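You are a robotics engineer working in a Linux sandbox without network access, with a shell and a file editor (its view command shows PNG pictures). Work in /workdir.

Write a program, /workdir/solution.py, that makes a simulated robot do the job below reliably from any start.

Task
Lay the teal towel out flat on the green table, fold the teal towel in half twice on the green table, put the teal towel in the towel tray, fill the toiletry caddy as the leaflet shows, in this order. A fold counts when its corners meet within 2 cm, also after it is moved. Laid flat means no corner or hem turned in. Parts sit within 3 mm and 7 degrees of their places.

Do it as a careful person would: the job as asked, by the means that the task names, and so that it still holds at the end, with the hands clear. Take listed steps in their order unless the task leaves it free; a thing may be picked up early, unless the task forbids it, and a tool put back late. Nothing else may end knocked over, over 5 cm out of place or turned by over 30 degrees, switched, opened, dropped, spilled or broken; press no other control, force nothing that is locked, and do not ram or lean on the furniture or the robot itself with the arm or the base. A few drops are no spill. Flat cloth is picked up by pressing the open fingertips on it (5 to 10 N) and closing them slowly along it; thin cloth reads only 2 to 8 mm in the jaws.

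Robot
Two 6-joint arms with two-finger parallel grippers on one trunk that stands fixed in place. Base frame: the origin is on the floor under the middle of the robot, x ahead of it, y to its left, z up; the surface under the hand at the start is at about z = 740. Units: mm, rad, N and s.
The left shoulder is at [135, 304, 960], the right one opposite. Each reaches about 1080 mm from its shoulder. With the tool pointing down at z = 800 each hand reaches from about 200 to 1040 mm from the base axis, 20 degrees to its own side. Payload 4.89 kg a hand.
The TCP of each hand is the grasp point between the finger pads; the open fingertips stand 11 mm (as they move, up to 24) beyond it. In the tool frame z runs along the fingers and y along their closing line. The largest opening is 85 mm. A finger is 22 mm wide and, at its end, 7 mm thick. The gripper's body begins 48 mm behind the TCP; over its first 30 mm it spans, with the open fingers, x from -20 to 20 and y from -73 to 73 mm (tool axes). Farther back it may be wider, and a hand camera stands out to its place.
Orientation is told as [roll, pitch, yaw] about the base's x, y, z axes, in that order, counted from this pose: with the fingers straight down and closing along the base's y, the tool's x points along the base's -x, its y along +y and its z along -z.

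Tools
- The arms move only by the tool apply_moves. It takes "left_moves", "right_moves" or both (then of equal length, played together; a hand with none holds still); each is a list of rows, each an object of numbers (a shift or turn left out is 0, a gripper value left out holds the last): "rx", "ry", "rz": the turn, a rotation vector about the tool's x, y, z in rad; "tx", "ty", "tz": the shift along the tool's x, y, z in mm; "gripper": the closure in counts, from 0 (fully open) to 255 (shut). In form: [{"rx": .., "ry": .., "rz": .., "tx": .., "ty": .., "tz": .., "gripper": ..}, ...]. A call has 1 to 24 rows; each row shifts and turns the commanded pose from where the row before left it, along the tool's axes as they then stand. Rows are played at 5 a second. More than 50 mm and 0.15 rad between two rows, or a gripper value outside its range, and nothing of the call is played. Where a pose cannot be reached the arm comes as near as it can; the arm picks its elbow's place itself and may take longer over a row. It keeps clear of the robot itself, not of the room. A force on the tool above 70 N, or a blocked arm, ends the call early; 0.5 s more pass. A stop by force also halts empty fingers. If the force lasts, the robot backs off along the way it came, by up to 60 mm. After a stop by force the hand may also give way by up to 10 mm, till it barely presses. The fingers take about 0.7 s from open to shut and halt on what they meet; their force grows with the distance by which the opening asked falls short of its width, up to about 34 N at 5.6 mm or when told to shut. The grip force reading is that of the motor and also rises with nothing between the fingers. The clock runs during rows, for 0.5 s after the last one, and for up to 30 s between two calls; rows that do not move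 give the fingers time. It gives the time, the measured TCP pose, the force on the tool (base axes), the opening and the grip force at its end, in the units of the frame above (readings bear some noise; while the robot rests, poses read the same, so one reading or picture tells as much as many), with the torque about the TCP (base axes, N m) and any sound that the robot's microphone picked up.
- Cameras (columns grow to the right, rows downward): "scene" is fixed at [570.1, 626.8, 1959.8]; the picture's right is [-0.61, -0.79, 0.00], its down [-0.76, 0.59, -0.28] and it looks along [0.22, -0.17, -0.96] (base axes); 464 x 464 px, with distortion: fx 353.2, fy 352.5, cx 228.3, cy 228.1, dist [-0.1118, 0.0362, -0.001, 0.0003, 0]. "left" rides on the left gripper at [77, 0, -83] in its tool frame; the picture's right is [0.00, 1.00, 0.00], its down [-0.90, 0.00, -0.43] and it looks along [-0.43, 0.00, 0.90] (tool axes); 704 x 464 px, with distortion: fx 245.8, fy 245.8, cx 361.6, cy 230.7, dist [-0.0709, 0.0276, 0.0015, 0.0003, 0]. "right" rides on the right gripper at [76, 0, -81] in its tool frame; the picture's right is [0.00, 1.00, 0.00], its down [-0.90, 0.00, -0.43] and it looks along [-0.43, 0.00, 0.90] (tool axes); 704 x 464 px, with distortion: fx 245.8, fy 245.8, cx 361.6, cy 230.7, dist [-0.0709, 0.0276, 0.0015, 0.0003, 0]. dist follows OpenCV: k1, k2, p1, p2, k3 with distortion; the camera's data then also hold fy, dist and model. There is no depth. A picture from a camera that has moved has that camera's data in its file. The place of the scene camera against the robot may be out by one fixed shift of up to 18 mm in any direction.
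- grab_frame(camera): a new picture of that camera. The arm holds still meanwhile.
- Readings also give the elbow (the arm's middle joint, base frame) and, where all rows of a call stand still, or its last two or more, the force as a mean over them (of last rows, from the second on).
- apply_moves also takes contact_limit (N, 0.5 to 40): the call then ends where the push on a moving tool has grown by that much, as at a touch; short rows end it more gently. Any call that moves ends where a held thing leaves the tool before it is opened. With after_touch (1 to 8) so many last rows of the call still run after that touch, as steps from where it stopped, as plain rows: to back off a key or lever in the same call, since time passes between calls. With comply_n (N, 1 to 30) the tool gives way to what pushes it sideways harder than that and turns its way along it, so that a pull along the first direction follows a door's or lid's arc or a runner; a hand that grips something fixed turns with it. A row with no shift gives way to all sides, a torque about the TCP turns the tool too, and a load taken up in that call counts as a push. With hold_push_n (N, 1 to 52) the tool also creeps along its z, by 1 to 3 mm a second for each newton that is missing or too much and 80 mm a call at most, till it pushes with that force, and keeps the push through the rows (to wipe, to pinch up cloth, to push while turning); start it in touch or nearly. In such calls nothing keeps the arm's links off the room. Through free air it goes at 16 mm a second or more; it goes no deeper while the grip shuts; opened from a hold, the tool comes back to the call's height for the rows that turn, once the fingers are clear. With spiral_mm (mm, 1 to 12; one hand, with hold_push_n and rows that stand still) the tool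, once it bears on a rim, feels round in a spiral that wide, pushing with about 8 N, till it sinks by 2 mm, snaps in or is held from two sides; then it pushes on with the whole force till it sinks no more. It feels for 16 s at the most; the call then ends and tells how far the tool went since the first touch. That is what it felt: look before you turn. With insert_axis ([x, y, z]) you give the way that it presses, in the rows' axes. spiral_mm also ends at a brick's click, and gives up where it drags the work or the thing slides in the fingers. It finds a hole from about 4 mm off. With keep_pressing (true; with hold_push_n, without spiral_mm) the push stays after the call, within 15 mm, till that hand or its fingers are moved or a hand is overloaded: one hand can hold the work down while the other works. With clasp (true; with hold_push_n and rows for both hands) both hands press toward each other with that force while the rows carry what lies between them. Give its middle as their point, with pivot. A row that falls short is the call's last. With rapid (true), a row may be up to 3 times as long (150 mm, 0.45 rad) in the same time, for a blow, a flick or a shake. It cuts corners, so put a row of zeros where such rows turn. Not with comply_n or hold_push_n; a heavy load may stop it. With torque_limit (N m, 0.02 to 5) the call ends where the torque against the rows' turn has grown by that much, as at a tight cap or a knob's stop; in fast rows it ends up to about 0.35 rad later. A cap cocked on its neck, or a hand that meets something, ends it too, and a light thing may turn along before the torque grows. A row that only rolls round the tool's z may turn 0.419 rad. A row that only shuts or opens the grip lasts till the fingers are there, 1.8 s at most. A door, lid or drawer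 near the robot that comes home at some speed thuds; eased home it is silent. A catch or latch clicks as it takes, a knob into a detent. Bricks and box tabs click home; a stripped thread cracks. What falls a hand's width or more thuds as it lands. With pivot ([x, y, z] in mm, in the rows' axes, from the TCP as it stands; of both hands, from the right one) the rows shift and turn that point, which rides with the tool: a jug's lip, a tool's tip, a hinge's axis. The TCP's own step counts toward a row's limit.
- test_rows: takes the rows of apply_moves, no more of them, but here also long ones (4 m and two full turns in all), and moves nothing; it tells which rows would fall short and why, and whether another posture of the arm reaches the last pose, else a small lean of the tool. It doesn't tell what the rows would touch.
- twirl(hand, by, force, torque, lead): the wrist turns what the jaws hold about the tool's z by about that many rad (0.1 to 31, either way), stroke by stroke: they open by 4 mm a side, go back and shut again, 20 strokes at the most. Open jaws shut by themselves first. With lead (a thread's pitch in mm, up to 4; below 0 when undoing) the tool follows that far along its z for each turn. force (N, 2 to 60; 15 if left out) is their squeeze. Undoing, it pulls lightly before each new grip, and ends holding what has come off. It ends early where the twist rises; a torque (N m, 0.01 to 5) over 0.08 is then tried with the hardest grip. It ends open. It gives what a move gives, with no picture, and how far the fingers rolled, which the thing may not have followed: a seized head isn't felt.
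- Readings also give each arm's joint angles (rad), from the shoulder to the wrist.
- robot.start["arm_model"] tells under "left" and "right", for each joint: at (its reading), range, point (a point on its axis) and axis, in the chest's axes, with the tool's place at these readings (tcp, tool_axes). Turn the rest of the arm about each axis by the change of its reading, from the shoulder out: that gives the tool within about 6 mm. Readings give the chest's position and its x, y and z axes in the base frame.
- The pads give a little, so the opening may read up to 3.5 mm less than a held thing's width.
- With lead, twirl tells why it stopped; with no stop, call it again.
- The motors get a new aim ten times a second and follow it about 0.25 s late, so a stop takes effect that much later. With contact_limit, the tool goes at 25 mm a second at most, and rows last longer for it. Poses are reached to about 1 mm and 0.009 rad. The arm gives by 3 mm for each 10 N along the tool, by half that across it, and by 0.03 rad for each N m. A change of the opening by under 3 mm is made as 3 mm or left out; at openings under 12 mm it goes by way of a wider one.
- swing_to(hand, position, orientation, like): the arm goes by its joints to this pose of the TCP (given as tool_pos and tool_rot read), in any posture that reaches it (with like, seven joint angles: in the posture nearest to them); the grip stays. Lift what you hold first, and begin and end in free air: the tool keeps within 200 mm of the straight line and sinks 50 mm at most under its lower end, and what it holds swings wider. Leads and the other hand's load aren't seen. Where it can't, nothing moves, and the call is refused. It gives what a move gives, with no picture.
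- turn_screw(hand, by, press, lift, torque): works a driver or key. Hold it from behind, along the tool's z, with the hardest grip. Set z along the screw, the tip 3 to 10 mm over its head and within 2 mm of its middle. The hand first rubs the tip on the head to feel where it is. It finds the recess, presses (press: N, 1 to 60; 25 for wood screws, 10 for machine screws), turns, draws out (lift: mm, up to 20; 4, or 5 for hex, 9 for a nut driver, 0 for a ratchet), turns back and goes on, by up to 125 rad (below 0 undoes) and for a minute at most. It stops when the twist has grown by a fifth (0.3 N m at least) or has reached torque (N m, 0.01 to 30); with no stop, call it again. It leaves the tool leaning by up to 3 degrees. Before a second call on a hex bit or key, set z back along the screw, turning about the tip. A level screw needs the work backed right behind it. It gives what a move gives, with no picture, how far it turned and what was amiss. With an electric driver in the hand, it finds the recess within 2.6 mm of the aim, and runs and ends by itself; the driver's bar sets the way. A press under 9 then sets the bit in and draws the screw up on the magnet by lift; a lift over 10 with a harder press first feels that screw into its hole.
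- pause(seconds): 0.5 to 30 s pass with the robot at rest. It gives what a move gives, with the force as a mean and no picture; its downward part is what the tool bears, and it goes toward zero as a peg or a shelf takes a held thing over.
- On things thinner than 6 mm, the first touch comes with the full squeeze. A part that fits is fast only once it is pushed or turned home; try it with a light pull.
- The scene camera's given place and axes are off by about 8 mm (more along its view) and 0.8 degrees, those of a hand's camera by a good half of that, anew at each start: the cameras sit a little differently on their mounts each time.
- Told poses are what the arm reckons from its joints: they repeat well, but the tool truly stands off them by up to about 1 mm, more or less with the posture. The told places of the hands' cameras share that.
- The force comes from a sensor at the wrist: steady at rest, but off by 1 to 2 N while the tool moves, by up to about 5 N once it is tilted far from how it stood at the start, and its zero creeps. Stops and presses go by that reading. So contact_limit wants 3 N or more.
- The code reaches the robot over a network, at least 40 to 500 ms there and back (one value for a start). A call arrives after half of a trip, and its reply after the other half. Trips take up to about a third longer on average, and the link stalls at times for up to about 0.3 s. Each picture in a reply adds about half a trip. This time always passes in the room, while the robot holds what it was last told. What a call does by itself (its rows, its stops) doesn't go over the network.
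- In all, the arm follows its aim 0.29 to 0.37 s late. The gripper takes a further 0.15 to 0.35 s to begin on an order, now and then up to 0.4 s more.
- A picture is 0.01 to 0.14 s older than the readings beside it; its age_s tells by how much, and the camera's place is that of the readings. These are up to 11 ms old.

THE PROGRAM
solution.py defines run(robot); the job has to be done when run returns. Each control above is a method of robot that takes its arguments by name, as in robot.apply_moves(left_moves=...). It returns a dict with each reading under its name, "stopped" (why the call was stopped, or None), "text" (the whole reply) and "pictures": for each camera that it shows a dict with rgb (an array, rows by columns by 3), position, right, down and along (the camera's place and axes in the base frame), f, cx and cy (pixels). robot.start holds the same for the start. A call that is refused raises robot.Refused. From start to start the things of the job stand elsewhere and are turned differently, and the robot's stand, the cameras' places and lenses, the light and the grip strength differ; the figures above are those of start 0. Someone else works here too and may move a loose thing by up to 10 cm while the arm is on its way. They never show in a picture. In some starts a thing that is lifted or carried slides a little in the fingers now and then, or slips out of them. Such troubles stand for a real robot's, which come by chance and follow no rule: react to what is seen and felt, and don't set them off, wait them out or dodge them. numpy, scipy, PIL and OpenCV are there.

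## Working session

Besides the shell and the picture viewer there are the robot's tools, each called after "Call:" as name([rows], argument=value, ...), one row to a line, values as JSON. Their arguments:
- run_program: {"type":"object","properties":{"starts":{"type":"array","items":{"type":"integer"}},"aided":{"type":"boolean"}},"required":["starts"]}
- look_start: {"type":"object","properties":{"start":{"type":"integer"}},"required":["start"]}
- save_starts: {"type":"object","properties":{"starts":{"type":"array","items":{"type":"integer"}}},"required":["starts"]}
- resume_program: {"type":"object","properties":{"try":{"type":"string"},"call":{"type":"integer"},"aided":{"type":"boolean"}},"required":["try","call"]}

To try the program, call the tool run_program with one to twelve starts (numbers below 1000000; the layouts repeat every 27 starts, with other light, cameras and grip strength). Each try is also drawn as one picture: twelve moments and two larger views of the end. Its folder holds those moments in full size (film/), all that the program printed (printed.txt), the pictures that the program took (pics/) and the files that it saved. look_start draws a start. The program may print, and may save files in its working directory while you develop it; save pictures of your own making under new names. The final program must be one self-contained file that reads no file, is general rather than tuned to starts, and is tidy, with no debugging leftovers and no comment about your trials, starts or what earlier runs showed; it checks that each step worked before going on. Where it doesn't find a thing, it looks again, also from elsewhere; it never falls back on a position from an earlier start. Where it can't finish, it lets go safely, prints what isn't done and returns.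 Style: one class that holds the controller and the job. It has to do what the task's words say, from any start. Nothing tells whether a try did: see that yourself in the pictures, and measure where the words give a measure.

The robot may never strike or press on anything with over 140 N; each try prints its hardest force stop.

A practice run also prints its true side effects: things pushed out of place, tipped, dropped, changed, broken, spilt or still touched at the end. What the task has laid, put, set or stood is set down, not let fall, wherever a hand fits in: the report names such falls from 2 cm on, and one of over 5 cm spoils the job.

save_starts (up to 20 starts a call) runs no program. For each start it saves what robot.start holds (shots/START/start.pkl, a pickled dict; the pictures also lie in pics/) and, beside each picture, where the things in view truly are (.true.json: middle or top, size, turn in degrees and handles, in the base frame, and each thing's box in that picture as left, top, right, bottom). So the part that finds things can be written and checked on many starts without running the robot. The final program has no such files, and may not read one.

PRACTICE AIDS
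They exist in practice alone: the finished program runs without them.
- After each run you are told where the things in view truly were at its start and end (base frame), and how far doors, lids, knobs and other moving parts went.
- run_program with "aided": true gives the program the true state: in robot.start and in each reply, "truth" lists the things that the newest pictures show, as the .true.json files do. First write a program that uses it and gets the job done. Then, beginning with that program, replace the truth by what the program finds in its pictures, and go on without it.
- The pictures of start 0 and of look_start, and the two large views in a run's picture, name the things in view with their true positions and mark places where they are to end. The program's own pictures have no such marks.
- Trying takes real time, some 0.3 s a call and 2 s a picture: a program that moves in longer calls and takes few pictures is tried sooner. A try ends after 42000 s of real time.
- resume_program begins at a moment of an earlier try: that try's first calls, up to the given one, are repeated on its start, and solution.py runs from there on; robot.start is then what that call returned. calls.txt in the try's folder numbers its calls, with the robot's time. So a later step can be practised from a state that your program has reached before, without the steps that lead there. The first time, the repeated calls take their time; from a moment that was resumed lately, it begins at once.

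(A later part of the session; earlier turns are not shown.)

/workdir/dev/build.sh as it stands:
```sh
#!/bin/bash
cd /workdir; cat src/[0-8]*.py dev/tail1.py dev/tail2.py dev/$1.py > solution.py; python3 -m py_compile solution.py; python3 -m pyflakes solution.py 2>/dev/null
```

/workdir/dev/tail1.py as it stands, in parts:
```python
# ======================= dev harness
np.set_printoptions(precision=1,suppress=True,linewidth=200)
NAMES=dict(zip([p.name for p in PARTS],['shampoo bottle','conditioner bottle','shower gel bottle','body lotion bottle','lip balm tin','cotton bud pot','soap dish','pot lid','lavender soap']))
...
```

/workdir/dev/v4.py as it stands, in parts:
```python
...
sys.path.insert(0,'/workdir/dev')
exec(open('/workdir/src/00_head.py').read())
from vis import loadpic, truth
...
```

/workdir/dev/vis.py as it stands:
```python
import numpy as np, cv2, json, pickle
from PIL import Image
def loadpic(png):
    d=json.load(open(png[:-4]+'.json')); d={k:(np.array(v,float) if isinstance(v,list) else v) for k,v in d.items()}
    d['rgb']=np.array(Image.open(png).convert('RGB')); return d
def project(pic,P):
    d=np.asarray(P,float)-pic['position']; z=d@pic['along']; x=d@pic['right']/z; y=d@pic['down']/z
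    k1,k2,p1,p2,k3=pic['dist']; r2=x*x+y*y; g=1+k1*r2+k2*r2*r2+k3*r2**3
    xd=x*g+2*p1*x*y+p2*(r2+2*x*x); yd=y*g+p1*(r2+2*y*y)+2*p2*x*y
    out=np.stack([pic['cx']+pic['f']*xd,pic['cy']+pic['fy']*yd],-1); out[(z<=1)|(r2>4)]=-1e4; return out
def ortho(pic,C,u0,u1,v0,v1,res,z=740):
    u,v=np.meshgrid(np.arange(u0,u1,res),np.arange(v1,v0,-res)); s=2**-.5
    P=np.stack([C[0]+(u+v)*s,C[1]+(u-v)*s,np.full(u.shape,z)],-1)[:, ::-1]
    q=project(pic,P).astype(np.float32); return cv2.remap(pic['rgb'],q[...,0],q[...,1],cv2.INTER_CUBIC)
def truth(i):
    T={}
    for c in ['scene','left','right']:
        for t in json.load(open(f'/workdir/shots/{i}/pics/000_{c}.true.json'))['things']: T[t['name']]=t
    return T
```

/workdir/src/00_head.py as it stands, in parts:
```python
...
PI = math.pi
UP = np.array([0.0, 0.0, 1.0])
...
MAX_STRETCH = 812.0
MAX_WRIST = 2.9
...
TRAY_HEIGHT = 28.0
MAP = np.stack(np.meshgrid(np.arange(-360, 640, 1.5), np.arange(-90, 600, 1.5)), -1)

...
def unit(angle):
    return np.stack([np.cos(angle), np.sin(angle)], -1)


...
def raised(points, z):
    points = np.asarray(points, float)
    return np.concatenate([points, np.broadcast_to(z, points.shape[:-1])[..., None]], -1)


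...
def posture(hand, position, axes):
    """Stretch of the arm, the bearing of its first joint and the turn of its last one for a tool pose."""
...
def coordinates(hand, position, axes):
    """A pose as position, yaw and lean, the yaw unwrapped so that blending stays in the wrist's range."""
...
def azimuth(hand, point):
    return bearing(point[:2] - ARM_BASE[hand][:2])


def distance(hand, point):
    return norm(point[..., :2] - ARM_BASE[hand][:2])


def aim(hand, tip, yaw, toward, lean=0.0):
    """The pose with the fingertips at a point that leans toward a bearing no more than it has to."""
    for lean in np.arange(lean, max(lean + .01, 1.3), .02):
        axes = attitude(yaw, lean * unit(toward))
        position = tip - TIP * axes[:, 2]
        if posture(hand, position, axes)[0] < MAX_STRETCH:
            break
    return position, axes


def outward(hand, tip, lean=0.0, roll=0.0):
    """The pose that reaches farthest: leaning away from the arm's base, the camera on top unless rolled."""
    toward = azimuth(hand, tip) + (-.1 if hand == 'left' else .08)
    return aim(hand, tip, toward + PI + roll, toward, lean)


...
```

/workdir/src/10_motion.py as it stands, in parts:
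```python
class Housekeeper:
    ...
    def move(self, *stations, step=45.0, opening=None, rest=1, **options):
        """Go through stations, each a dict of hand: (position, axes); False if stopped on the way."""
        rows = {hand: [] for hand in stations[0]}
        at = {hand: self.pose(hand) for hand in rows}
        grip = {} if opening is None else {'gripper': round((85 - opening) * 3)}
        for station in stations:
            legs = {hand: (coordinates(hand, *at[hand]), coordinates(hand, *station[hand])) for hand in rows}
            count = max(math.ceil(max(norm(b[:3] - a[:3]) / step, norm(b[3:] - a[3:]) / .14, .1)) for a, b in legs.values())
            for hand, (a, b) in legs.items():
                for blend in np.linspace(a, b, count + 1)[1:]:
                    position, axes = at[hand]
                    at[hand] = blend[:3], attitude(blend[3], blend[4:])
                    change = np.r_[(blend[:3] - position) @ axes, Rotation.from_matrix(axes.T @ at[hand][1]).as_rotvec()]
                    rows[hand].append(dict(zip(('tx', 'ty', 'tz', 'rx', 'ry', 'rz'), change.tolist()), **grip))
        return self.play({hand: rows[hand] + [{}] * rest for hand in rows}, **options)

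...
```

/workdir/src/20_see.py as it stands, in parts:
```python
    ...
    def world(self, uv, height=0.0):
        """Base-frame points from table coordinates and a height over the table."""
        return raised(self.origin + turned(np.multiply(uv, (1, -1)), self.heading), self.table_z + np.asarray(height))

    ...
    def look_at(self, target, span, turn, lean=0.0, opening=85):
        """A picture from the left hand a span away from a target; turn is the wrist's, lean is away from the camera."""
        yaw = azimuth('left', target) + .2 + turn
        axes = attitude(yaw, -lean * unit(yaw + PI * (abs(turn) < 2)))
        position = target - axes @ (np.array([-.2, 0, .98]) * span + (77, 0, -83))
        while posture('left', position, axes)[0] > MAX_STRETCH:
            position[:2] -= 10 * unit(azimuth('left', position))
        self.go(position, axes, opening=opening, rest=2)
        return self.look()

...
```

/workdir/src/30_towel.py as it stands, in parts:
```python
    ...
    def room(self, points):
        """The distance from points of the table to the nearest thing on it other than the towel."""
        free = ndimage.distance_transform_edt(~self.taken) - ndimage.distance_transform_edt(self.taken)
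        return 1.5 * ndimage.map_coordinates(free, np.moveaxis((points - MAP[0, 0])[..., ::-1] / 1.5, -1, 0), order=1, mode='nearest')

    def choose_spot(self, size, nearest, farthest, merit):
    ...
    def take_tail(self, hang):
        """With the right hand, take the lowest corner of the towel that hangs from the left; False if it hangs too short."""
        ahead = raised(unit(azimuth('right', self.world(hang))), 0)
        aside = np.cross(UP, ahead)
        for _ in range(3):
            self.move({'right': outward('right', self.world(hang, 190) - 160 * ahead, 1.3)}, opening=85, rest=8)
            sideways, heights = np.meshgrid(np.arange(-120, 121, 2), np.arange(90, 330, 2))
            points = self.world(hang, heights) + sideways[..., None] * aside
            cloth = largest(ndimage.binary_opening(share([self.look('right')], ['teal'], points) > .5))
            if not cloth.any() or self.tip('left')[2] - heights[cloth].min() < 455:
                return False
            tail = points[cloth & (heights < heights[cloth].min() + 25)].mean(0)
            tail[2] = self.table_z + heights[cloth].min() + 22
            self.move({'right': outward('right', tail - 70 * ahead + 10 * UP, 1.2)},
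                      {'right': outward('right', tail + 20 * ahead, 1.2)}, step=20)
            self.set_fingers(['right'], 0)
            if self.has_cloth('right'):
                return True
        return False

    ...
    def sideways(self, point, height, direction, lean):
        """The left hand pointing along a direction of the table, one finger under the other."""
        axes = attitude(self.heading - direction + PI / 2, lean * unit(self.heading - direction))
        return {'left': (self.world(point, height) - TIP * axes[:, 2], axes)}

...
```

Call:
run_program(starts=[0,1,2,5,12,13], aided=true)

```text
start 0: the program ran to its end; ended at 228 s after 151 calls; force stops 0; side effects: none; picture: runs/023_start0/film.png
truly, at the start (base frame, mm): teal towel middle [816.0, 455.0, 764.0], its own corners [[929.0, 456.0, 743.0], [792.0, 402.0, 742.0], [774.0, 332.0, 749.0], [836.0, 606.0, 746.0]], 26% lying open; green table top [958.0, 315.0, 740.0], turned -135.0 degrees; towel tray inside top [1087.0, 709.0, 746.0], turned -140.0 degrees; toiletry caddy middle [656.0, 150.0, 759.0], turned -135.0 degrees; shampoo bottle middle [634.0, 284.0, 787.0], turned -135.0 degrees; conditioner bottle middle [497.0, 162.0, 787.0], turned -158.0 degrees; shower gel bottle middle [578.0, 228.0, 787.0], turned -135.0 degrees; body lotion bottle middle [460.0, 209.0, 787.0], turned -175.0 degrees; soap dish middle [585.0, 333.0, 759.0], turned -135.0 degrees; lavender soap middle [535.0, 383.0, 758.0], turned -135.0 degrees; cotton bud pot middle [533.0, 260.0, 774.0], turned -112.0 degrees; pot lid middle [456.0, 320.0, 757.0], turned -138.0 degrees; lip balm tin middle [400.0, 268.0, 760.0], turned -82.0 degrees; toiletries board middle [580.0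, 226.0, 744.0], turned -135.0 degrees
truly, at the end (base frame, mm): teal towel middle [816.0, 455.0, 764.0], its own corners [[929.0, 456.0, 743.0], [792.0, 402.0, 742.0], [774.0, 332.0, 749.0], [836.0, 606.0, 746.0]], 26% lying open; green table top [958.0, 315.0, 740.0], turned -135.0 degrees; towel tray inside top [1087.0, 709.0, 746.0], turned -140.0 degrees; toiletry caddy middle [656.0, 150.0, 759.0], turned -135.0 degrees; shampoo bottle middle [634.0, 284.0, 787.0], turned -135.0 degrees; conditioner bottle middle [497.0, 162.0, 787.0], turned -158.0 degrees; shower gel bottle middle [578.0, 228.0, 787.0], turned -135.0 degrees; body lotion bottle middle [460.0, 209.0, 787.0], turned -175.0 degrees; soap dish middle [585.0, 333.0, 759.0], turned -135.0 degrees; lavender soap middle [535.0, 383.0, 758.0], turned -135.0 degrees; cotton bud pot middle [533.0, 260.0, 774.0], turned -112.0 degrees; pot lid middle [456.0, 320.0, 757.0], turned -138.0 degrees; lip balm tin middle [400.0, 268.0, 760.0], turned -82.0 degrees
36,87)f18
input and output rank must be > 0
#74 t115 SEE (69,301,3) (-66,242,2) (-128,278,9) (110,129,6) open 0.26 top 68
      area 0.257 (-107,157)f16 (-124,278)f35 (-42,287)f26 (61,303)f21 (65,304)f20 (83,257)f19 (86,256)f21 (111,129)f5 (39,115)f11 (36,88)f15
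input and output rank must be > 0
#83 t128 SEE (69,301,3) (-66,242,2) (-128,278,9) (110,129,6) open 0.26 top 68
      area 0.253 (-46,160)f7 (-107,155)f20 (-131,286)f30 (-49,285)f24 (64,298)f27 (65,307)f20 (85,251)f21 (85,264)f21 (111,129)f5 (42,114)f10 (35,88)f15
input and output rank must be > 0
#92 t141 SEE (69,301,3) (-66,242,2) (-128,278,9) (110,129,6) open 0.26 top 68
      area 0.253 (-44,157)f8 (-108,156)f17 (-124,277)f32 (-47,286)f25 (46,304)f21 (67,293)f33 (66,305)f23 (83,257)f23 (85,262)f20 (112,129)f5 (42,115)f14 (35,88)f17
input and output rank must be > 0
#101 t154 SEE (69,301,3) (-66,242,2) (-128,278,9) (110,129,6) open 0.26 top 68
      area 0.257 (-108,154)f20 (-124,278)f35 (-55,280)f27 (49,306)f21 (68,292)f28 (66,305)f22 (88,247)f18 (84,264)f22 (112,129)f4 (41,114)f13 (35,88)f15
input and output rank must be > 0
#110 t167 SEE (69,301,3) (-66,242,2) (-128,278,9) (110,129,6) open 0.26 top 68
      area 0.255 (-45,159)f10 (-107,154)f18 (-124,278)f36 (-51,283)f25 (60,304)f22 (65,304)f20 (83,256)f21 (90,246)f12 (113,129)f4 (40,115)f13 (36,87)f18
input and output rank must be > 0
#119 t181 SEE (69,301,3) (-66,242,2) (-128,278,9) (110,129,6) open 0.26 top 68
      area 0.253 (-46,160)f8 (-107,156)f16 (-124,277)f33 (-45,286)f26 (62,303)f19 (63,305)f18 (84,249)f20 (84,263)f22 (112,129)f5 (37,113)f13 (35,88)f16
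input and output rank must be > 0
#128 t194 SEE (69,301,3) (-66,242,2) (-128,278,9) (110,129,6) open 0.26 top 68
      area 0.253 (35,88)f16 (-46,161)f9 (-108,157)f17 (-125,278)f33 (-45,286)f24 (62,302)f20 (66,306)f21 (83,257)f21 (86,257)f23 (112,129)f4 (43,114)f11
input and output rank must be > 0
#137 t207 SEE (69,301,3) (-66,242,2) (-128,278,9) (110,129,6) open 0.26 top 68
      area 0.253 (36,86)f18 (-46,160)f7 (-32,181)f21 (-108,155)f18 (-131,285)f29 (-52,282)f26 (65,296)f29 (66,305)f19 (84,254)f23 (89,249)f16 (112,129)f5 (40,116)f15
input and output rank must be > 0
#146 t220 SEE (69,301,3) (-66,242,2) (-128,278,9) (110,129,6) open 0.26 top 68
      area 0.253 (36,87)f17 (-46,160)f7 (-108,155)f19 (-130,286)f31 (-47,285)f27 (52,307)f23 (66,295)f31 (66,306)f21 (84,254)f23 (86,257)f23 (111,129)f4 (42,115)f9
input and output rank must be > 0
FAILED the towel could not be laid flat

start 1: the program ran to its end; ended at 297 s after 151 calls; force stops 0; side effects: none; picture: runs/023_start1/film.png
truly, at the start (base frame, mm): teal towel middle [851.0, 278.0, 765.0], its own corners [[964.0, 280.0, 743.0], [827.0, 225.0, 742.0], [810.0, 155.0, 750.0], [864.0, 405.0, 777.0]], 26% lying open; green table top [993.0, 138.0, 740.0], turned -135.0 degrees; towel tray inside top [1042.0, 469.0, 746.0], turned -111.0 degrees; toiletry caddy middle [656.0, -51.0, 759.0], turned -134.0 degrees; shampoo bottle middle [670.0, 107.0, 787.0], turned -135.0 degrees; conditioner bottle middle [558.0, -5.0, 787.0], turned -135.0 degrees; shower gel bottle middle [600.0, 67.0, 787.0], turned 122.0 degrees; body lotion bottle middle [506.0, 14.0, 787.0], turned 58.0 degrees; soap dish middle [620.0, 156.0, 759.0], turned -135.0 degrees; lavender soap middle [571.0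, 206.0, 758.0], turned -135.0 degrees; cotton bud pot middle [554.0, 105.0, 774.0], turned 158.0 degrees; pot lid middle [515.0, 150.0, 757.0], turned -135.0 degrees; lip balm tin middle [453.0, 126.0, 760.0], turned 142.0 degrees; toiletries board middle [615.0, 50.0, 744.0], turned -135.0 degrees
truly, at the end (base frame, mm): teal towel middle [851.0, 278.0, 765.0], its own corners [[964.0, 280.0, 743.0], [827.0, 225.0, 742.0], [810.0, 155.0, 750.0], [864.0, 405.0, 777.0]], 26% lying open; green table top [993.0, 138.0, 740.0], turned -135.0 degrees; towel tray inside top [1042.0, 469.0, 746.0], turned -111.0 degrees; toiletry caddy middle [656.0, -51.0, 759.0], turned -134.0 degrees; shampoo bottle middle [670.0, 107.0, 787.0], turned -135.0 degrees; conditioner bottle middle [558.0, -5.0, 787.0], turned -135.0 degrees; shower gel bottle middle [600.0, 67.0, 787.0], turned 122.0 degrees; body lotion bottle middle [506.0, 14.0, 787.0], turned 58.0 degrees; soap dish middle [620.0, 156.0, 759.0], turned -135.0 degrees; lavender soap middle [571.0, 206.0, 758.0], turned -135.0 degrees; cotton bud pot middle [554.0, 105.0, 774.0], turned 158.0 degrees; pot lid middle [515.0, 150.0, 757.0], turned -135.0 degrees; lip balm tin middle [453.0, 126.0, 760.0], turned 142.0 degrees
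 top 68
      area 0.253 (68,91)f18 (-12,163)f10 (-16,171)f48 (-74,155)f19 (-90,279)f32 (-7,291)f26 (90,314)f27 (100,296)f30 (97,311)f24 (113,290)f28 (73,114)f10
input and output rank must be > 0
#74 t151 SEE (104,301,3) (-33,244,2) (-94,282,10) (120,142,37) open 0.26 top 68
      area 0.256 (-74,153)f21 (-90,281)f33 (-8,290)f27 (87,312)f25 (106,290)f30 (98,309)f23 (131,232)f30 (115,278)f24 (135,128)f13 (53,102)f16
input and output rank must be > 0
#83 t168 SEE (104,301,3) (-33,244,2) (-94,282,10) (120,142,37) open 0.26 top 68
      area 0.255 (68,91)f18 (-12,162)f9 (-75,154)f22 (-91,279)f31 (-9,290)f27 (85,311)f21 (100,297)f30 (99,311)f25 (115,285)f27 (73,116)f11
input and output rank must be > 0
#92 t185 SEE (104,301,3) (-33,244,2) (-94,282,10) (120,142,37) open 0.26 top 68
      area 0.255 (-17,168)f18 (-74,156)f21 (-91,281)f33 (-10,289)f25 (91,314)f29 (102,294)f26 (134,227)f30 (114,285)f27 (56,100)f17
input and output rank must be > 0
#101 t202 SEE (104,301,3) (-33,244,2) (-94,282,10) (120,142,37) open 0.26 top 68
      area 0.255 (-12,163)f10 (-15,171)f74 (-74,156)f19 (-97,287)f29 (-13,288)f24 (85,310)f20 (102,294)f27 (96,310)f22 (133,228)f29 (135,128)f11 (54,101)f14
input and output rank must be > 0
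#110 t218 SEE (104,301,3) (-33,244,2) (-94,282,10) (120,142,37) open 0.26 top 68
      area 0.256 (55,101)f16 (-74,156)f20 (-90,281)f33 (-10,289)f26 (86,311)f22 (106,290)f30 (97,311)f24 (135,128)f12
input and output rank must be > 0
#119 t235 SEE (104,301,3) (-33,244,2) (-94,282,10) (120,142,37) open 0.26 top 68
      area 0.255 (-11,163)f9 (-15,169)f56 (-74,157)f20 (-90,280)f31 (-5,291)f28 (88,313)f25 (102,294)f27 (134,127)f12 (54,102)f16
input and output rank must be > 0
#128 t252 SEE (104,301,3) (-33,244,2) (-94,282,10) (120,142,37) open 0.26 top 68
      area 0.256 (-75,155)f22 (-90,281)f33 (-6,291)f29 (86,312)f24 (103,294)f27 (97,312)f25 (136,128)f11 (55,100)f14
input and output rank must be > 0
#137 t269 SEE (104,301,3) (-33,244,2) (-94,282,10) (120,142,37) open 0.26 top 68
      area 0.255 (-15,166)f15 (-15,171)f94 (-74,157)f20 (-91,280)f30 (-9,290)f26 (58,299)f36 (99,300)f28 (97,310)f24 (136,225)f33 (114,292)f30 (135,128)f12 (55,101)f15
input and output rank must be > 0
#146 t286 SEE (104,301,3) (-33,244,2) (-94,282,10) (120,142,37) open 0.26 top 68
      area 0.254 (58,98)f15 (-18,170)f18 (-74,155)f20 (-91,280)f33 (-5,292)f25 (2,294)f27 (98,300)f24 (96,311)f24 (135,128)f12
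input and output rank must be > 0
FAILED the towel could not be laid flat

start 2: the program ran to its end; ended at 232 s after 151 calls; force stops 0; side effects: none; picture: runs/023_start2/film.png
truly, at the start (base frame, mm): teal towel middle [887.0, 243.0, 764.0], its own corners [[1000.0, 244.0, 743.0], [863.0, 190.0, 742.0], [845.0, 120.0, 749.0], [907.0, 394.0, 746.0]], 26% lying open; green table top [1029.0, 103.0, 740.0], turned -135.0 degrees; towel tray inside top [1074.0, 487.0, 746.0], turned -141.0 degrees; toiletry caddy middle [668.0, -135.0, 759.0], turned 63.0 degrees; shampoo bottle middle [705.0, 72.0, 787.0], turned -135.0 degrees; conditioner bottle middle [749.0, 25.0, 787.0], turned -22.0 degrees; shower gel bottle middle [649.0, 16.0, 787.0], turned -135.0 degrees; body lotion bottle middle [561.0, 10.0, 787.0], turned 180.0 degrees; soap dish middle [655.0, 121.0, 759.0], turned -135.0 degrees; lavender soap middle [606.0, 171.0, 758.0], turned -135.0 degrees; cotton bud pot middle [600.0, 65.0, 774.0], turned -135.0 degrees; pot lid middle [537.0, 123.0, 757.0], turned -161.0 degrees; lip balm tin middle [470.0, 59.0, 760.0], turned 90.0 degrees; toiletries board middle [651.0, 14.0, 744.0], turned -135.0 degrees
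truly, at the end (base frame, mm): teal towel middle [887.0, 243.0, 764.0], its own corners [[1000.0, 244.0, 743.0], [863.0, 190.0, 742.0], [845.0, 120.0, 749.0], [907.0, 394.0, 746.0]], 26% lying open; green table top [1029.0, 103.0, 740.0], turned -135.0 degrees; towel tray inside top [1074.0, 487.0, 746.0], turned -141.0 degrees; toiletry caddy middle [668.0, -135.0, 759.0], turned 63.0 degrees; shampoo bottle middle [705.0, 72.0, 787.0], turned -135.0 degrees; conditioner bottle middle [749.0, 25.0, 787.0], turned -22.0 degrees; shower gel bottle middle [649.0, 16.0, 787.0], turned -135.0 degrees; body lotion bottle middle [561.0, 10.0, 787.0], turned 180.0 degrees; soap dish middle [655.0, 121.0, 759.0], turned -135.0 degrees; lavender soap middle [606.0, 171.0, 758.0], turned -135.0 degrees; cotton bud pot middle [600.0, 65.0, 774.0], turned -135.0 degrees; pot lid middle [537.0, 123.0, 757.0], turned -161.0 degrees; lip balm tin middle [470.0, 59.0, 760.0], turned 90.0 degrees
.26 top 68
      area 0.255 (-98,156)f17 (-119,283)f25 (-39,284)f26 (54,304)f20 (75,296)f30 (91,267)f23 (92,269)f23 (121,130)f5 (52,118)f11 (47,88)f17
input and output rank must be > 0
#74 t117 SEE (78,301,3) (-57,242,2) (-119,279,9) (119,130,6) open 0.26 top 68
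      area 0.255 (-98,157)f15 (-118,283)f25 (-41,284)f24 (53,302)f18 (70,303)f25 (92,266)f21 (93,268)f22 (121,129)f4 (53,117)f11 (46,89)f17
input and output rank must be > 0
#83 t130 SEE (78,301,3) (-57,242,2) (-119,279,9) (119,130,6) open 0.26 top 68
      area 0.255 (-99,157)f17 (-119,284)f26 (-44,281)f24 (55,303)f21 (75,296)f27 (91,269)f23 (92,273)f27 (121,130)f5 (53,116)f10 (45,89)f16
input and output rank must be > 0
#92 t144 SEE (78,301,3) (-57,242,2) (-119,279,9) (119,130,6) open 0.26 top 68
      area 0.255 (-100,154)f21 (-121,285)f28 (-40,284)f24 (54,303)f19 (74,298)f26 (91,267)f21 (95,258)f26 (121,129)f5 (54,116)f10 (46,89)f16
input and output rank must be > 0
#101 t157 SEE (78,301,3) (-57,242,2) (-119,279,9) (119,130,6) open 0.26 top 68
      area 0.255 (-99,157)f17 (-118,284)f26 (-32,287)f29 (54,303)f20 (74,298)f25 (91,270)f23 (90,275)f25 (121,130)f5 (52,116)f10 (47,88)f19
input and output rank must be > 0
#110 t171 SEE (78,301,3) (-57,242,2) (-119,279,9) (119,130,6) open 0.26 top 68
      area 0.255 (-99,154)f19 (-121,284)f27 (-36,286)f27 (52,301)f20 (65,310)f25 (90,269)f25 (98,248)f19 (121,130)f4 (52,118)f11 (46,89)f17
input and output rank must be > 0
#119 t184 SEE (78,301,3) (-57,242,2) (-119,279,9) (119,130,6) open 0.26 top 68
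      area 0.256 (46,88)f17 (-99,154)f19 (-119,284)f27 (-48,280)f24 (54,303)f19 (78,293)f28 (91,268)f22 (92,269)f21 (121,130)f5 (54,118)f13
input and output rank must be > 0
#128 t197 SEE (78,301,3) (-57,242,2) (-119,279,9) (119,130,6) open 0.26 top 68
      area 0.254 (46,88)f16 (-99,154)f20 (-120,283)f28 (-42,283)f25 (53,301)f20 (73,299)f26 (91,266)f18 (93,267)f24 (120,129)f5 (54,115)f11
input and output rank must be > 0
#137 t210 SEE (78,301,3) (-57,242,2) (-119,279,9) (119,130,6) open 0.26 top 68
      area 0.255 (-98,156)f16 (-120,284)f28 (-44,282)f26 (52,301)f19 (73,300)f26 (90,268)f26 (92,272)f25 (121,130)f5 (53,117)f11 (46,88)f17
input and output rank must be > 0
#146 t224 SEE (78,301,3) (-57,242,2) (-119,279,9) (119,130,6) open 0.26 top 68
      area 0.256 (-98,156)f16 (-118,282)f25 (-33,287)f28 (52,302)f19 (66,310)f23 (91,268)f22 (92,270)f23 (121,129)f4 (53,119)f11 (47,88)f17
input and output rank must be > 0
FAILED the towel could not be laid flat

start 5: the program ran to its end; ended at 236 s after 151 calls; force stops 0; side effects: none; picture: runs/023_start5/film.png
truly, at the start (base frame, mm): teal towel middle [887.0, 242.0, 764.0], its own corners [[1000.0, 244.0, 743.0], [863.0, 189.0, 742.0], [845.0, 120.0, 749.0], [907.0, 394.0, 746.0]], 26% lying open; green table top [1029.0, 103.0, 740.0], turned -135.0 degrees; towel tray inside top [1095.0, 444.0, 746.0], turned -165.0 degrees; toiletry caddy middle [727.0, -62.0, 759.0], turned -135.0 degrees; shampoo bottle middle [658.0, 7.0, 787.0], turned -121.0 degrees; conditioner bottle middle [612.0, -31.0, 787.0], turned -45.0 degrees; shower gel bottle middle [531.0, -77.0, 755.0], turned 135.0 degrees; body lotion bottle middle [544.0, 9.0, 787.0], turned -135.0 degrees; soap dish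 middle [655.0, 121.0, 759.0], turned -135.0 degrees; lavender soap middle [591.0, 157.0, 758.0], turned -45.0 degrees; cotton bud pot middle [594.0, 41.0, 774.0], turned -24.0 degrees; pot lid middle [533.0, 129.0, 757.0], turned -48.0 degrees; lip balm tin middle [484.0, 61.0, 760.0], turned -81.0 degrees; toiletries board middle [651.0, 14.0, 744.0], turned -135.0 degrees
truly, at the end (base frame, mm): teal towel middle [887.0, 242.0, 764.0], its own corners [[1000.0, 244.0, 743.0], [863.0, 189.0, 742.0], [845.0, 120.0, 749.0], [907.0, 394.0, 746.0]], 26% lying open; green table top [1029.0, 103.0, 740.0], turned -135.0 degrees; towel tray inside top [1095.0, 444.0, 746.0], turned -165.0 degrees; toiletry caddy middle [727.0, -62.0, 759.0], turned -135.0 degrees; shampoo bottle middle [658.0, 7.0, 787.0], turned -121.0 degrees; conditioner bottle middle [612.0, -31.0, 787.0], turned -45.0 degrees; shower gel bottle middle [531.0, -77.0, 755.0], turned 135.0 degrees; body lotion bottle middle [544.0, 9.0, 787.0], turned -135.0 degrees; soap dish middle [655.0, 121.0, 759.0], turned -135.0 degrees; lavender soap middle [591.0, 157.0, 758.0], turned -45.0 degrees; cotton bud pot middle [594.0, 41.0, 774.0], turned -24.0 degrees; pot lid middle [533.0, 129.0, 757.0], turned -48.0 degrees; lip balm tin middle [484.0, 61.0, 760.0], turned -81.0 degrees
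68)f58 (-99,155)f18 (-122,284)f27 (-37,286)f27 (74,298)f25 (97,256)f22 (94,264)f19 (119,129)f5 (24,102)f18
input and output rank must be > 0
#74 t119 SEE (77,300,3) (-59,242,2) (-120,279,9) (117,129,6) open 0.26 top 68
      area 0.259 (-101,153)f21 (-121,284)f25 (-39,286)f27 (57,308)f21 (72,301)f23 (97,254)f23 (93,264)f21 (120,129)f6 (28,100)f17
input and output rank must be > 0
#83 t132 SEE (77,300,3) (-59,242,2) (-120,279,9) (117,129,6) open 0.26 top 68
      area 0.259 (32,97)f16 (-39,161)f15 (-43,171)f195 (-99,156)f15 (-121,284)f26 (-44,283)f25 (72,302)f19 (94,261)f23 (92,264)f18 (120,130)f5
input and output rank must be > 0
#92 t146 SEE (77,300,3) (-59,242,2) (-120,279,9) (117,129,6) open 0.26 top 68
      area 0.259 (-36,158)f15 (-81,166)f29 (-100,155)f17 (-121,284)f26 (-42,284)f26 (72,302)f21 (96,256)f25 (93,266)f20 (120,130)f5 (28,99)f17
input and output rank must be > 0
#101 t159 SEE (77,300,3) (-59,242,2) (-120,279,9) (117,129,6) open 0.26 top 68
      area 0.259 (-48,170)f18 (-43,169)f54 (-100,154)f18 (-123,284)f28 (-38,286)f27 (72,300)f21 (94,262)f20 (93,262)f18 (119,128)f5 (48,113)f9 (46,86)f21
input and output rank must be > 0
#110 t173 SEE (77,300,3) (-59,242,2) (-120,279,9) (117,129,6) open 0.26 top 68
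      area 0.259 (-47,169)f18 (-99,156)f16 (-121,283)f24 (-35,288)f28 (72,301)f21 (95,258)f22 (93,264)f19 (120,129)f5 (48,113)f11 (45,89)f19
input and output rank must be > 0
#119 t186 SEE (77,300,3) (-59,242,2) (-120,279,9) (117,129,6) open 0.26 top 68
      area 0.258 (-49,170)f17 (-43,168)f37 (-100,153)f19 (-122,283)f25 (-42,283)f27 (72,301)f21 (93,264)f21 (92,264)f18 (120,130)f5 (48,113)f11 (45,88)f18
input and output rank must be > 0
#128 t200 SEE (77,300,3) (-59,242,2) (-120,279,9) (117,129,6) open 0.26 top 68
      area 0.258 (45,88)f19 (-39,162)f13 (-41,170)f37 (-99,156)f16 (-122,284)f26 (-40,285)f26 (71,302)f20 (93,262)f18 (94,263)f19 (120,129)f5 (48,114)f10
input and output rank must be > 0
#137 t214 SEE (77,300,3) (-59,242,2) (-120,279,9) (117,129,6) open 0.26 top 68
      area 0.258 (-39,160)f13 (-41,168)f195 (-100,155)f19 (-121,284)f25 (-44,283)f26 (72,301)f21 (97,255)f23 (93,265)f18 (120,130)f4 (49,114)f9 (44,89)f17
input and output rank must be > 0
#146 t227 SEE (77,300,3) (-59,242,2) (-120,279,9) (117,129,6) open 0.26 top 68
      area 0.259 (-48,171)f16 (-101,153)f19 (-123,284)f26 (-45,282)f26 (72,301)f19 (96,256)f22 (93,263)f19 (120,129)f4 (28,99)f18
input and output rank must be > 0
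FAILED the towel could not be laid flat

start 12: the program ran to its end; ended at 269 s after 151 calls; force stops 0; side effects: none; picture: runs/023_start12/film.png
truly, at the start (base frame, mm): teal towel middle [851.0, 278.0, 764.0], its own corners [[964.0, 280.0, 743.0], [827.0, 225.0, 742.0], [810.0, 155.0, 749.0], [872.0, 429.0, 746.0]], 26% lying open; green table top [993.0, 138.0, 740.0], turned -135.0 degrees; towel tray inside top [1104.0, 468.0, 746.0], turned -163.0 degrees; toiletry caddy middle [726.0, 9.0, 759.0], turned 47.0 degrees; shampoo bottle middle [670.0, 107.0, 787.0], turned -135.0 degrees; conditioner bottle middle [578.0, -52.0, 787.0], turned -100.0 degrees; shower gel bottle middle [614.0, 51.0, 787.0], turned -135.0 degrees; body lotion bottle middle [507.0, 21.0, 787.0], turned 30.0 degrees; soap dish middle [620.0, 156.0, 759.0], turned -135.0 degrees; lavender soap middle [571.0, 206.0, 758.0], turned -135.0 degrees; cotton bud pot middle [564.0, 100.0, 774.0], turned -135.0 degrees; pot lid middle [515.0, 150.0, 757.0], turned -135.0 degrees; lip balm tin middle [463.0, 105.0, 760.0], turned 67.0 degrees; toiletries board middle [615.0, 49.0, 744.0], turned -135.0 degrees
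truly, at the end (base frame, mm): teal towel middle [851.0, 278.0, 764.0], its own corners [[964.0, 280.0, 743.0], [827.0, 225.0, 742.0], [810.0, 155.0, 749.0], [872.0, 429.0, 746.0]], 26% lying open; green table top [993.0, 138.0, 740.0], turned -135.0 degrees; towel tray inside top [1104.0, 468.0, 746.0], turned -163.0 degrees; toiletry caddy middle [726.0, 9.0, 759.0], turned 47.0 degrees; shampoo bottle middle [670.0, 107.0, 787.0], turned -135.0 degrees; conditioner bottle middle [578.0, -52.0, 787.0], turned -100.0 degrees; shower gel bottle middle [614.0, 51.0, 787.0], turned -135.0 degrees; body lotion bottle middle [507.0, 21.0, 787.0], turned 30.0 degrees; soap dish middle [620.0, 156.0, 759.0], turned -135.0 degrees; lavender soap middle [571.0, 206.0, 758.0], turned -135.0 degrees; cotton bud pot middle [564.0, 100.0, 774.0], turned -135.0 degrees; pot lid middle [515.0, 150.0, 757.0], turned -135.0 degrees; lip balm tin middle [463.0, 105.0, 760.0], turned 67.0 degrees
rank must be > 0
#74 t135 SEE (98,300,3) (-37,242,2) (-99,279,9) (139,129,6) open 0.26 top 68
      area 0.254 (-25,169)f23 (-78,156)f19 (-95,278)f40 (-16,286)f25 (79,307)f19 (109,276)f34 (92,308)f21 (117,247)f21 (114,265)f20 (141,129)f6 (69,115)f11 (65,90)f15
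input and output rank must be > 0
#83 t150 SEE (98,300,3) (-37,242,2) (-99,279,9) (139,129,6) open 0.26 top 68
      area 0.253 (-16,159)f11 (-78,155)f18 (-95,278)f32 (-16,287)f25 (78,307)f21 (110,277)f37 (92,308)f23 (114,255)f24 (113,264)f19 (141,130)f5 (68,114)f12 (64,90)f16
input and output rank must be > 0
#92 t167 SEE (98,300,3) (-37,242,2) (-99,279,9) (139,129,6) open 0.26 top 68
      area 0.253 (64,90)f19 (-16,159)f6 (-78,155)f18 (-95,277)f33 (-12,288)f27 (96,294)f29 (92,307)f20 (114,250)f17 (114,265)f16 (140,129)f5
input and output rank must be > 0
#101 t182 SEE (98,300,3) (-37,242,2) (-99,279,9) (139,129,6) open 0.26 top 68
      area 0.254 (-17,161)f16 (-79,154)f19 (-94,276)f34 (-14,288)f26 (81,308)f21 (98,293)f30 (94,307)f21 (116,249)f17 (114,263)f18 (141,129)f5 (69,115)f8 (67,88)f17
input and output rank must be > 0
#110 t198 SEE (98,300,3) (-37,242,2) (-99,279,9) (139,129,6) open 0.26 top 68
      area 0.254 (-24,169)f20 (-78,153)f18 (-95,277)f32 (-17,286)f24 (77,306)f20 (106,282)f36 (94,305)f22 (116,249)f18 (114,263)f19 (141,130)f5 (64,90)f19
input and output rank must be > 0
#119 t213 SEE (98,300,3) (-37,242,2) (-99,279,9) (139,129,6) open 0.26 top 68
      area 0.254 (-20,163)f19 (-79,153)f20 (-96,276)f30 (-13,287)f27 (84,310)f25 (98,290)f26 (91,308)f24 (116,253)f22 (113,263)f20 (141,129)f5 (69,114)f9 (67,87)f18
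input and output rank must be > 0
#128 t228 SEE (98,300,3) (-37,242,2) (-99,279,9) (139,129,6) open 0.26 top 68
      area 0.253 (-18,161)f16 (-79,155)f18 (-95,277)f31 (-13,288)f27 (85,311)f27 (100,288)f27 (118,249)f22 (113,266)f22 (140,129)f4 (59,94)f14
input and output rank must be > 0
#137 t244 SEE (98,300,3) (-37,242,2) (-99,279,9) (139,129,6) open 0.26 top 68
      area 0.254 (-17,161)f13 (-79,153)f21 (-95,278)f36 (-20,285)f24 (79,307)f20 (103,283)f33 (91,307)f23 (114,255)f22 (114,263)f19 (141,130)f5 (68,113)f13 (66,89)f16
input and output rank must be > 0
#146 t259 SEE (98,300,3) (-37,242,2) (-99,279,9) (139,129,6) open 0.26 top 68
      area 0.254 (-15,159)f13 (-74,160)f23 (-101,284)f29 (-15,287)f26 (83,310)f25 (102,286)f31 (95,306)f22 (118,245)f21 (114,267)f22 (142,130)f6 (69,115)f11 (66,90)f15
input and output rank must be > 0
FAILED the towel could not be laid flat

start 13: the program ran to its end; ended at 276 s after 152 calls; force stops 0; side effects: none; picture: runs/023_start13/film.png
truly, at the start (base frame, mm): teal towel middle [816.0, 455.0, 764.0], its own corners [[929.0, 456.0, 743.0], [792.0, 402.0, 742.0], [774.0, 332.0, 749.0], [836.0, 606.0, 746.0]], 26% lying open; green table top [958.0, 315.0, 740.0], turned -135.0 degrees; towel tray inside top [1056.0, 699.0, 746.0], turned -130.0 degrees; toiletry caddy middle [656.0, 150.0, 759.0], turned -135.0 degrees; shampoo bottle middle [634.0, 284.0, 787.0], turned -135.0 degrees; conditioner bottle middle [426.0, 168.0, 755.0], turned -54.0 degrees; shower gel bottle middle [578.0, 228.0, 787.0], turned -135.0 degrees; body lotion bottle middle [543.0, 182.0, 787.0], turned 100.0 degrees; soap dish middle [585.0, 333.0, 759.0], turned -135.0 degrees; lavender soap middle [535.0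, 383.0, 758.0], turned -135.0 degrees; cotton bud pot middle [529.0, 277.0, 774.0], turned -135.0 degrees; pot lid middle [474.0, 338.0, 757.0], turned -75.0 degrees; lip balm tin middle [431.0, 257.0, 760.0], turned 171.0 degrees; toiletries board middle [580.0, 226.0, 744.0], turned -135.0 degrees
truly, at the end (base frame, mm): teal towel middle [816.0, 455.0, 764.0], its own corners [[929.0, 456.0, 743.0], [792.0, 402.0, 742.0], [774.0, 332.0, 749.0], [836.0, 606.0, 746.0]], 26% lying open; green table top [958.0, 315.0, 740.0], turned -135.0 degrees; towel tray inside top [1056.0, 699.0, 746.0], turned -130.0 degrees; toiletry caddy middle [656.0, 150.0, 759.0], turned -135.0 degrees; shampoo bottle middle [634.0, 284.0, 787.0], turned -135.0 degrees; conditioner bottle middle [426.0, 168.0, 755.0], turned -54.0 degrees; shower gel bottle middle [578.0, 228.0, 787.0], turned -135.0 degrees; body lotion bottle middle [543.0, 182.0, 787.0], turned 100.0 degrees; soap dish middle [585.0, 333.0, 759.0], turned -135.0 degrees; lavender soap middle [535.0, 383.0, 758.0], turned -135.0 degrees; cotton bud pot middle [529.0, 277.0, 774.0], turned -135.0 degrees; pot lid middle [474.0, 338.0, 757.0], turned -75.0 degrees; lip balm tin middle [431.0, 257.0, 760.0], turned 171.0 degrees
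.258 (-108,154)f19 (-124,279)f36 (-49,285)f26 (61,301)f21 (63,306)f21 (112,130)f5 (23,97)f17
input and output rank must be > 0
#66 t127 SEE (70,302,3) (-65,244,2) (-127,281,9) (110,130,6) open 0.26 top 68
      area 0.259 (22,99)f16 (-109,155)f19 (-131,286)f30 (-44,288)f26 (62,300)f22 (63,306)f22 (88,241)f26 (111,130)f5
input and output rank must be > 0
#75 t142 SEE (70,302,3) (-65,244,2) (-127,281,9) (110,130,6) open 0.26 top 68
      area 0.258 (23,97)f16 (-56,173)f18 (-109,154)f21 (-124,278)f34 (-53,283)f26 (62,300)f24 (63,305)f22 (88,241)f25 (82,279)f26 (112,130)f5
input and output rank must be > 0
#84 t158 SEE (70,302,3) (-65,244,2) (-127,281,9) (110,130,6) open 0.26 top 68
      area 0.258 (-108,154)f19 (-125,278)f37 (-59,279)f26 (60,302)f21 (62,306)f23 (111,130)f5 (20,99)f16
input and output rank must be > 0
#93 t173 SEE (70,302,3) (-65,244,2) (-127,281,9) (110,130,6) open 0.26 top 68
      area 0.258 (-108,154)f19 (-125,278)f36 (-54,282)f26 (62,299)f24 (63,306)f21 (90,239)f25 (81,285)f31 (112,130)f5 (20,99)f15
input and output rank must be > 0
#102 t189 SEE (70,302,3) (-65,244,2) (-127,281,9) (110,130,6) open 0.26 top 68
      area 0.259 (23,97)f14 (-108,154)f17 (-125,278)f35 (-46,287)f25 (61,301)f21 (63,307)f24 (93,236)f28 (80,284)f28 (111,130)f5
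input and output rank must be > 0
#111 t204 SEE (70,302,3) (-65,244,2) (-127,281,9) (110,130,6) open 0.26 top 68
      area 0.259 (-108,154)f19 (-126,279)f35 (-50,285)f25 (61,301)f22 (63,307)f22 (112,130)f5 (20,99)f16
input and output rank must be > 0
#120 t219 SEE (70,302,3) (-65,244,2) (-127,281,9) (110,130,6) open 0.26 top 68
      area 0.258 (22,97)f16 (-108,154)f19 (-124,278)f34 (-44,288)f28 (63,300)f24 (62,309)f22 (112,131)f5
input and output rank must be > 0
#129 t235 SEE (70,302,3) (-65,244,2) (-127,281,9) (110,130,6) open 0.26 top 68
      area 0.259 (-108,155)f18 (-125,279)f34 (-51,284)f25 (61,300)f25 (64,305)f22 (88,240)f25 (80,289)f30 (112,130)f5 (22,98)f16
input and output rank must be > 0
#138 t251 SEE (70,302,3) (-65,244,2) (-127,281,9) (110,130,6) open 0.26 top 68
      area 0.259 (-107,155)f18 (-125,279)f33 (-48,286)f24 (61,301)f22 (63,305)f22 (89,239)f25 (80,281)f27 (111,130)f5 (20,99)f16
input and output rank must be > 0
#147 t266 SEE (70,302,3) (-65,244,2) (-127,281,9) (110,130,6) open 0.26 top 68
      area 0.259 (-108,154)f18 (-124,277)f36 (-62,277)f26 (62,299)f25 (63,305)f21 (88,240)f24 (112,129)f5 (20,99)f16
input and output rank must be > 0
FAILED the towel could not be laid flat
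```

```bash
cd /workdir; grep -h "table\|parts" runs/023_start*/printed.txt | cut -c1-100; python3 - <<'E'
p='src/30_towel.py'; s=open(p).read()
s=s.replace("""        return 1.5 * ndimage.map_coordinates(free, np.moveaxis((points - MAP[0, 0])[..., ::-1] / 1.5, -1, 0), order=1, mode='nearest')
""","""        columns, rows = np.moveaxis(np.round((points - MAP[0, 0]) / MAP_PITCH).astype(int), -1, 0)
        return MAP_PITCH * free[rows.clip(0, len(free) - 1), columns.clip(0, len(free.T) - 1)]
""")
open(p,'w').write(s)
p='src/00_head.py'; s=open(p).read()
s=s.replace("MAP = np.stack(np.meshgrid(np.arange(-360, 640, 1.5), np.arange(-90, 600, 1.5)), -1)","MAP_PITCH = 1.5\nMAP = np.stack(np.meshgrid(np.arange(-360, 640, MAP_PITCH), np.arange(-90, 600, MAP_PITCH)), -1)")
open(p,'w').write(s)
p='dev/tail1.py'; s=open(p).read()
s=s.replace("np.set_printoptions","""import builtins
def print(*a):
    with open('log.txt','a') as f: builtins.print(*a,file=f)
    if str(a[0]).startswith(('RESULT','FAILED')): builtins.print(*a)
np.set_printoptions""",1)
open(p,'w').write(s)
E
python3 - <<'E'
import sys; sys.path.insert(0,'/workdir/dev')
from vis import *
import glob
T=truth(0); C=np.array(T['green table']['top'][:2]); print(T['green table'])
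fs=sorted(glob.glob('/workdir/runs/023_start0/pics/*left.png')); print(len(fs),fs[5:10])
p=loadpic(fs[7]); im=ortho(p,C,-150,150,-450,-380,.25)
for v in (-415,-421.5): 
    r=int((-380-v)/.25); im[r,::8]=(255,0,0)
Image.fromarray(im).save('/tmp/m.png')
E
```

```text
#19 t31 table [-10.5 420.6] 45.21 z 740.3
#25 t42 parts 9
#19 t40 table [ 24.2 422.8] 44.71 z 739.7
#25 t53 parts 9
#19 t35 table [ 18.4 420.6] 45.00 z 740.0
#25 t48 parts 9
#20 t41 table [ -8.3 422.4] 44.80 z 738.8
#26 t55 parts 9
#19 t32 table [ -1.9 421.3] 45.21 z 739.9
#25 t42 parts 9
#19 t32 table [ -2.1 420.6] 45.00 z 740.3
#25 t43 parts 9
{'name': 'green table', 'top': [958.0, 315.0, 740.0], 'size': [1280.0, 830.0], 'yaw': -135.0}
40 ['/workdir/runs/023_start0/pics/015_left.png', '/workdir/runs/023_start0/pics/018_left.png', '/workdir/runs/023_start0/pics/020_left.png', '/workdir/runs/023_start0/pics/023_left.png', '/workdir/runs/023_start0/pics/025_left.png']
```

View /tmp/m.png

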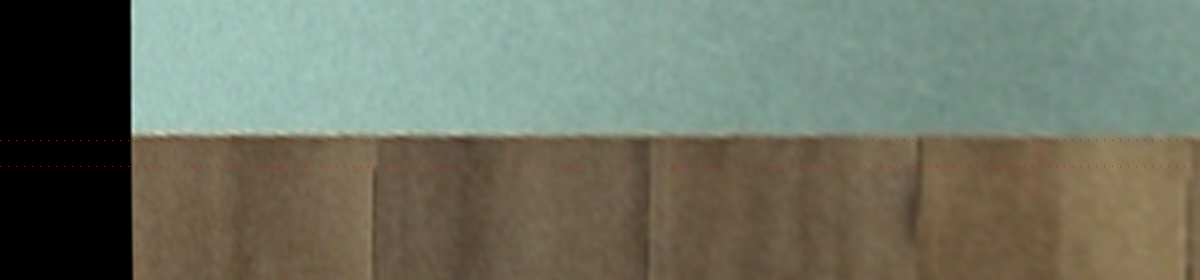

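```bash
cd /workdir; grep -h "cal" runs/022_start0/printed.txt | head -2; python3 - <<'E'
import sys; sys.path.insert(0,'/workdir/dev')
from vis import *
import glob
T=truth(0); C=np.array(T['green table']['top'][:2])
fs=sorted(glob.glob('/workdir/runs/023_start0/pics/*left.png'))
out=[]
for f in fs[6:8]:
    p=loadpic(f); im=ortho(p,C,0,200,-440,-270,.4,742); print(p['position'])
    for v in (-415,-421.5,-292): 
        r=int((-270-v)/.4); im[r,::6]=(255,0,0)
    im[::6,int((200-120)/.4)]=(255,0,0); out.append(im)
Image.fromarray(np.hstack(out)).save('/tmp/m.png')
E
```

```text
#15 t25 cal [ 656.7  149.5  769.2 -134.8] [-5.  -3.3 -8.9 -0.  -0.1  0.3] 0.9717271051014137
Traceback (most recent call last):
[667.9 196.5 966.9]
[ 767.1  510.8 1064.1]
```

View /tmp/m.png

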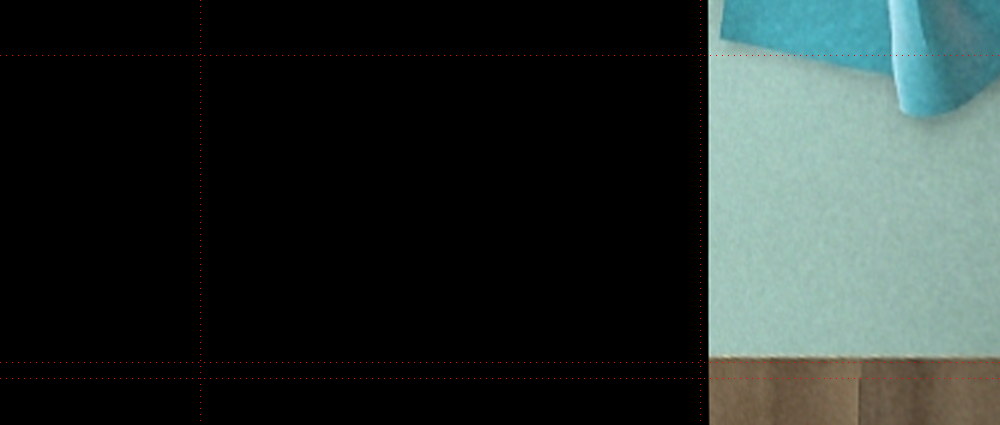

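```bash
cd /workdir; python3 - <<'E'
p='src/30_towel.py'; s=open(p).read()
s=s.replace("points = self.world(hang, heights) + sideways[..., None] * aside","points = self.world(hang) + heights[..., None] * UP + sideways[..., None] * aside")
open(p,'w').write(s)
p='src/00_head.py'; s=open(p).read()
s=s.replace("""    toward = azimuth(hand, tip) + (-.1 if hand == 'left' else .08)
    return aim(hand, tip, toward + PI + roll, toward, lean)
""","""    for aside in np.arange(.08, .5, .02):
        toward = azimuth(hand, tip) + (-aside if hand == 'left' else aside)
        pose = aim(hand, tip, toward + PI + roll, toward, lean)
        if abs(posture(hand, *pose)[2]) < MAX_WRIST + .04:
            break
    return pose
""")
open(p,'w').write(s)
E
dev/build.sh r2; python3 dev/mock.py 0 1 5 12 2
```

```text
0 flat [-198.   58.] fold [-200.  106.]
   reach left 818 2.91 [('let_go', 647), ('open_out', 753)] [250. 211.] 146
   reach right 818 -2.93 [('let_go', 647), ('spread', 724)] [-195.  -45.] 156
   reach right 824 -2.91 [('pinch', 636)] [-189.  307.] 155
   reach right 820 -2.91 [('pinch', 637)] [-189.  307.] 130
   reach right 820 -2.92 [('pinch', 636), ('fold_across', 823)] [-188.   71.] 156
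   reach right 818 -2.92 [('let_go', 647), ('fold_over', 801)] [-181.  148.] 136
   reach right 817 -1.44 [('pinch', 636), ('fold_along', 839)] [-193.  279.] 161
   time 294
1 flat [-208.   58.] fold [-212.  106.]
   reach left 817 2.91 [('let_go', 647), ('open_out', 753)] [240. 210.] 123
   reach left 818 2.51 [('pinch', 636)] [ 67. 292.] 186
   reach left 820 2.91 [('pinch', 637)] [ 73. 307.] 129
   time 284
5 flat [-204.   22.] fold [-200.   34.]
   reach left 817 2.92 [('let_go', 647), ('open_out', 753)] [242. 207.] 145
   reach left 819 2.63 [('pinch', 636)] [ 68. 289.] 178
   reach left 820 2.91 [('pinch', 637)] [ 75. 303.] 130
   time 279
12 flat [-168.   38.] fold [-148.   30.]
   reach left 818 2.92 [('let_go', 647), ('open_out', 753)] [278. 208.] 145
   reach left 819 2.51 [('pinch', 636)] [ 99. 291.] 187
   reach right 822 -2.91 [('pinch', 636)] [-154.  307.] 154
   reach left 822 2.91 [('pinch', 637)] [112. 305.] 129
   reach right 817 -2.91 [('pinch', 637)] [-154.  307.] 129
   reach right 819 -2.91 [('pinch', 636), ('fold_across', 823)] [-150.   49.] 154
   time 282
2 flat [-198.   22.] fold [-148.   34.]
   reach left 820 2.92 [('let_go', 647), ('open_out', 753)] [247. 207.] 167
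   reach left 817 2.63 [('pinch', 636)] [ 73. 289.] 178
   reach left 818 2.91 [('pinch', 637)] [ 81. 303.] 130
   reach right 817 -2.93 [('let_go', 647), ('fold_over', 801)] [-41.  77.] 147
   time 281
```

```bash
cd /workdir; python3 - <<'E'
p='src/00_head.py'; s=open(p).read()
s=s.replace('''def aim(hand''','''def within_reach(hand, position, axes):
    """The pose, drawn toward the arm's base as far as the arm's length asks."""
    while posture(hand, position, axes)[0] > MAX_STRETCH + 2 and distance(hand, position) > 300:
        position = position - raised(2 * unit(azimuth(hand, position)), 0)
    return position, axes


def aim(hand''')
open(p,'w').write(s)
p='src/10_motion.py'; s=open(p).read()
s=s.replace("""            legs = {hand: (coordinates(hand, *at[hand]), coordinates(hand, *station[hand])) for hand in rows}
""","""            legs = {hand: (coordinates(hand, *at[hand]), coordinates(hand, *within_reach(hand, *station[hand]))) for hand in rows}
""")
open(p,'w').write(s)
p='src/20_see.py'; s=open(p).read()
s=s.replace("""        while posture('left', position, axes)[0] > MAX_STRETCH:
            position[:2] -= 10 * unit(azimuth('left', position))
""","")
open(p,'w').write(s)
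E
dev/build.sh r2; python3 dev/mock.py 0 5
```

```text
0 flat [-198.   58.] fold [-200.  106.]
   time 294
5 flat [-204.   22.] fold [-200.   34.]
   time 279
```

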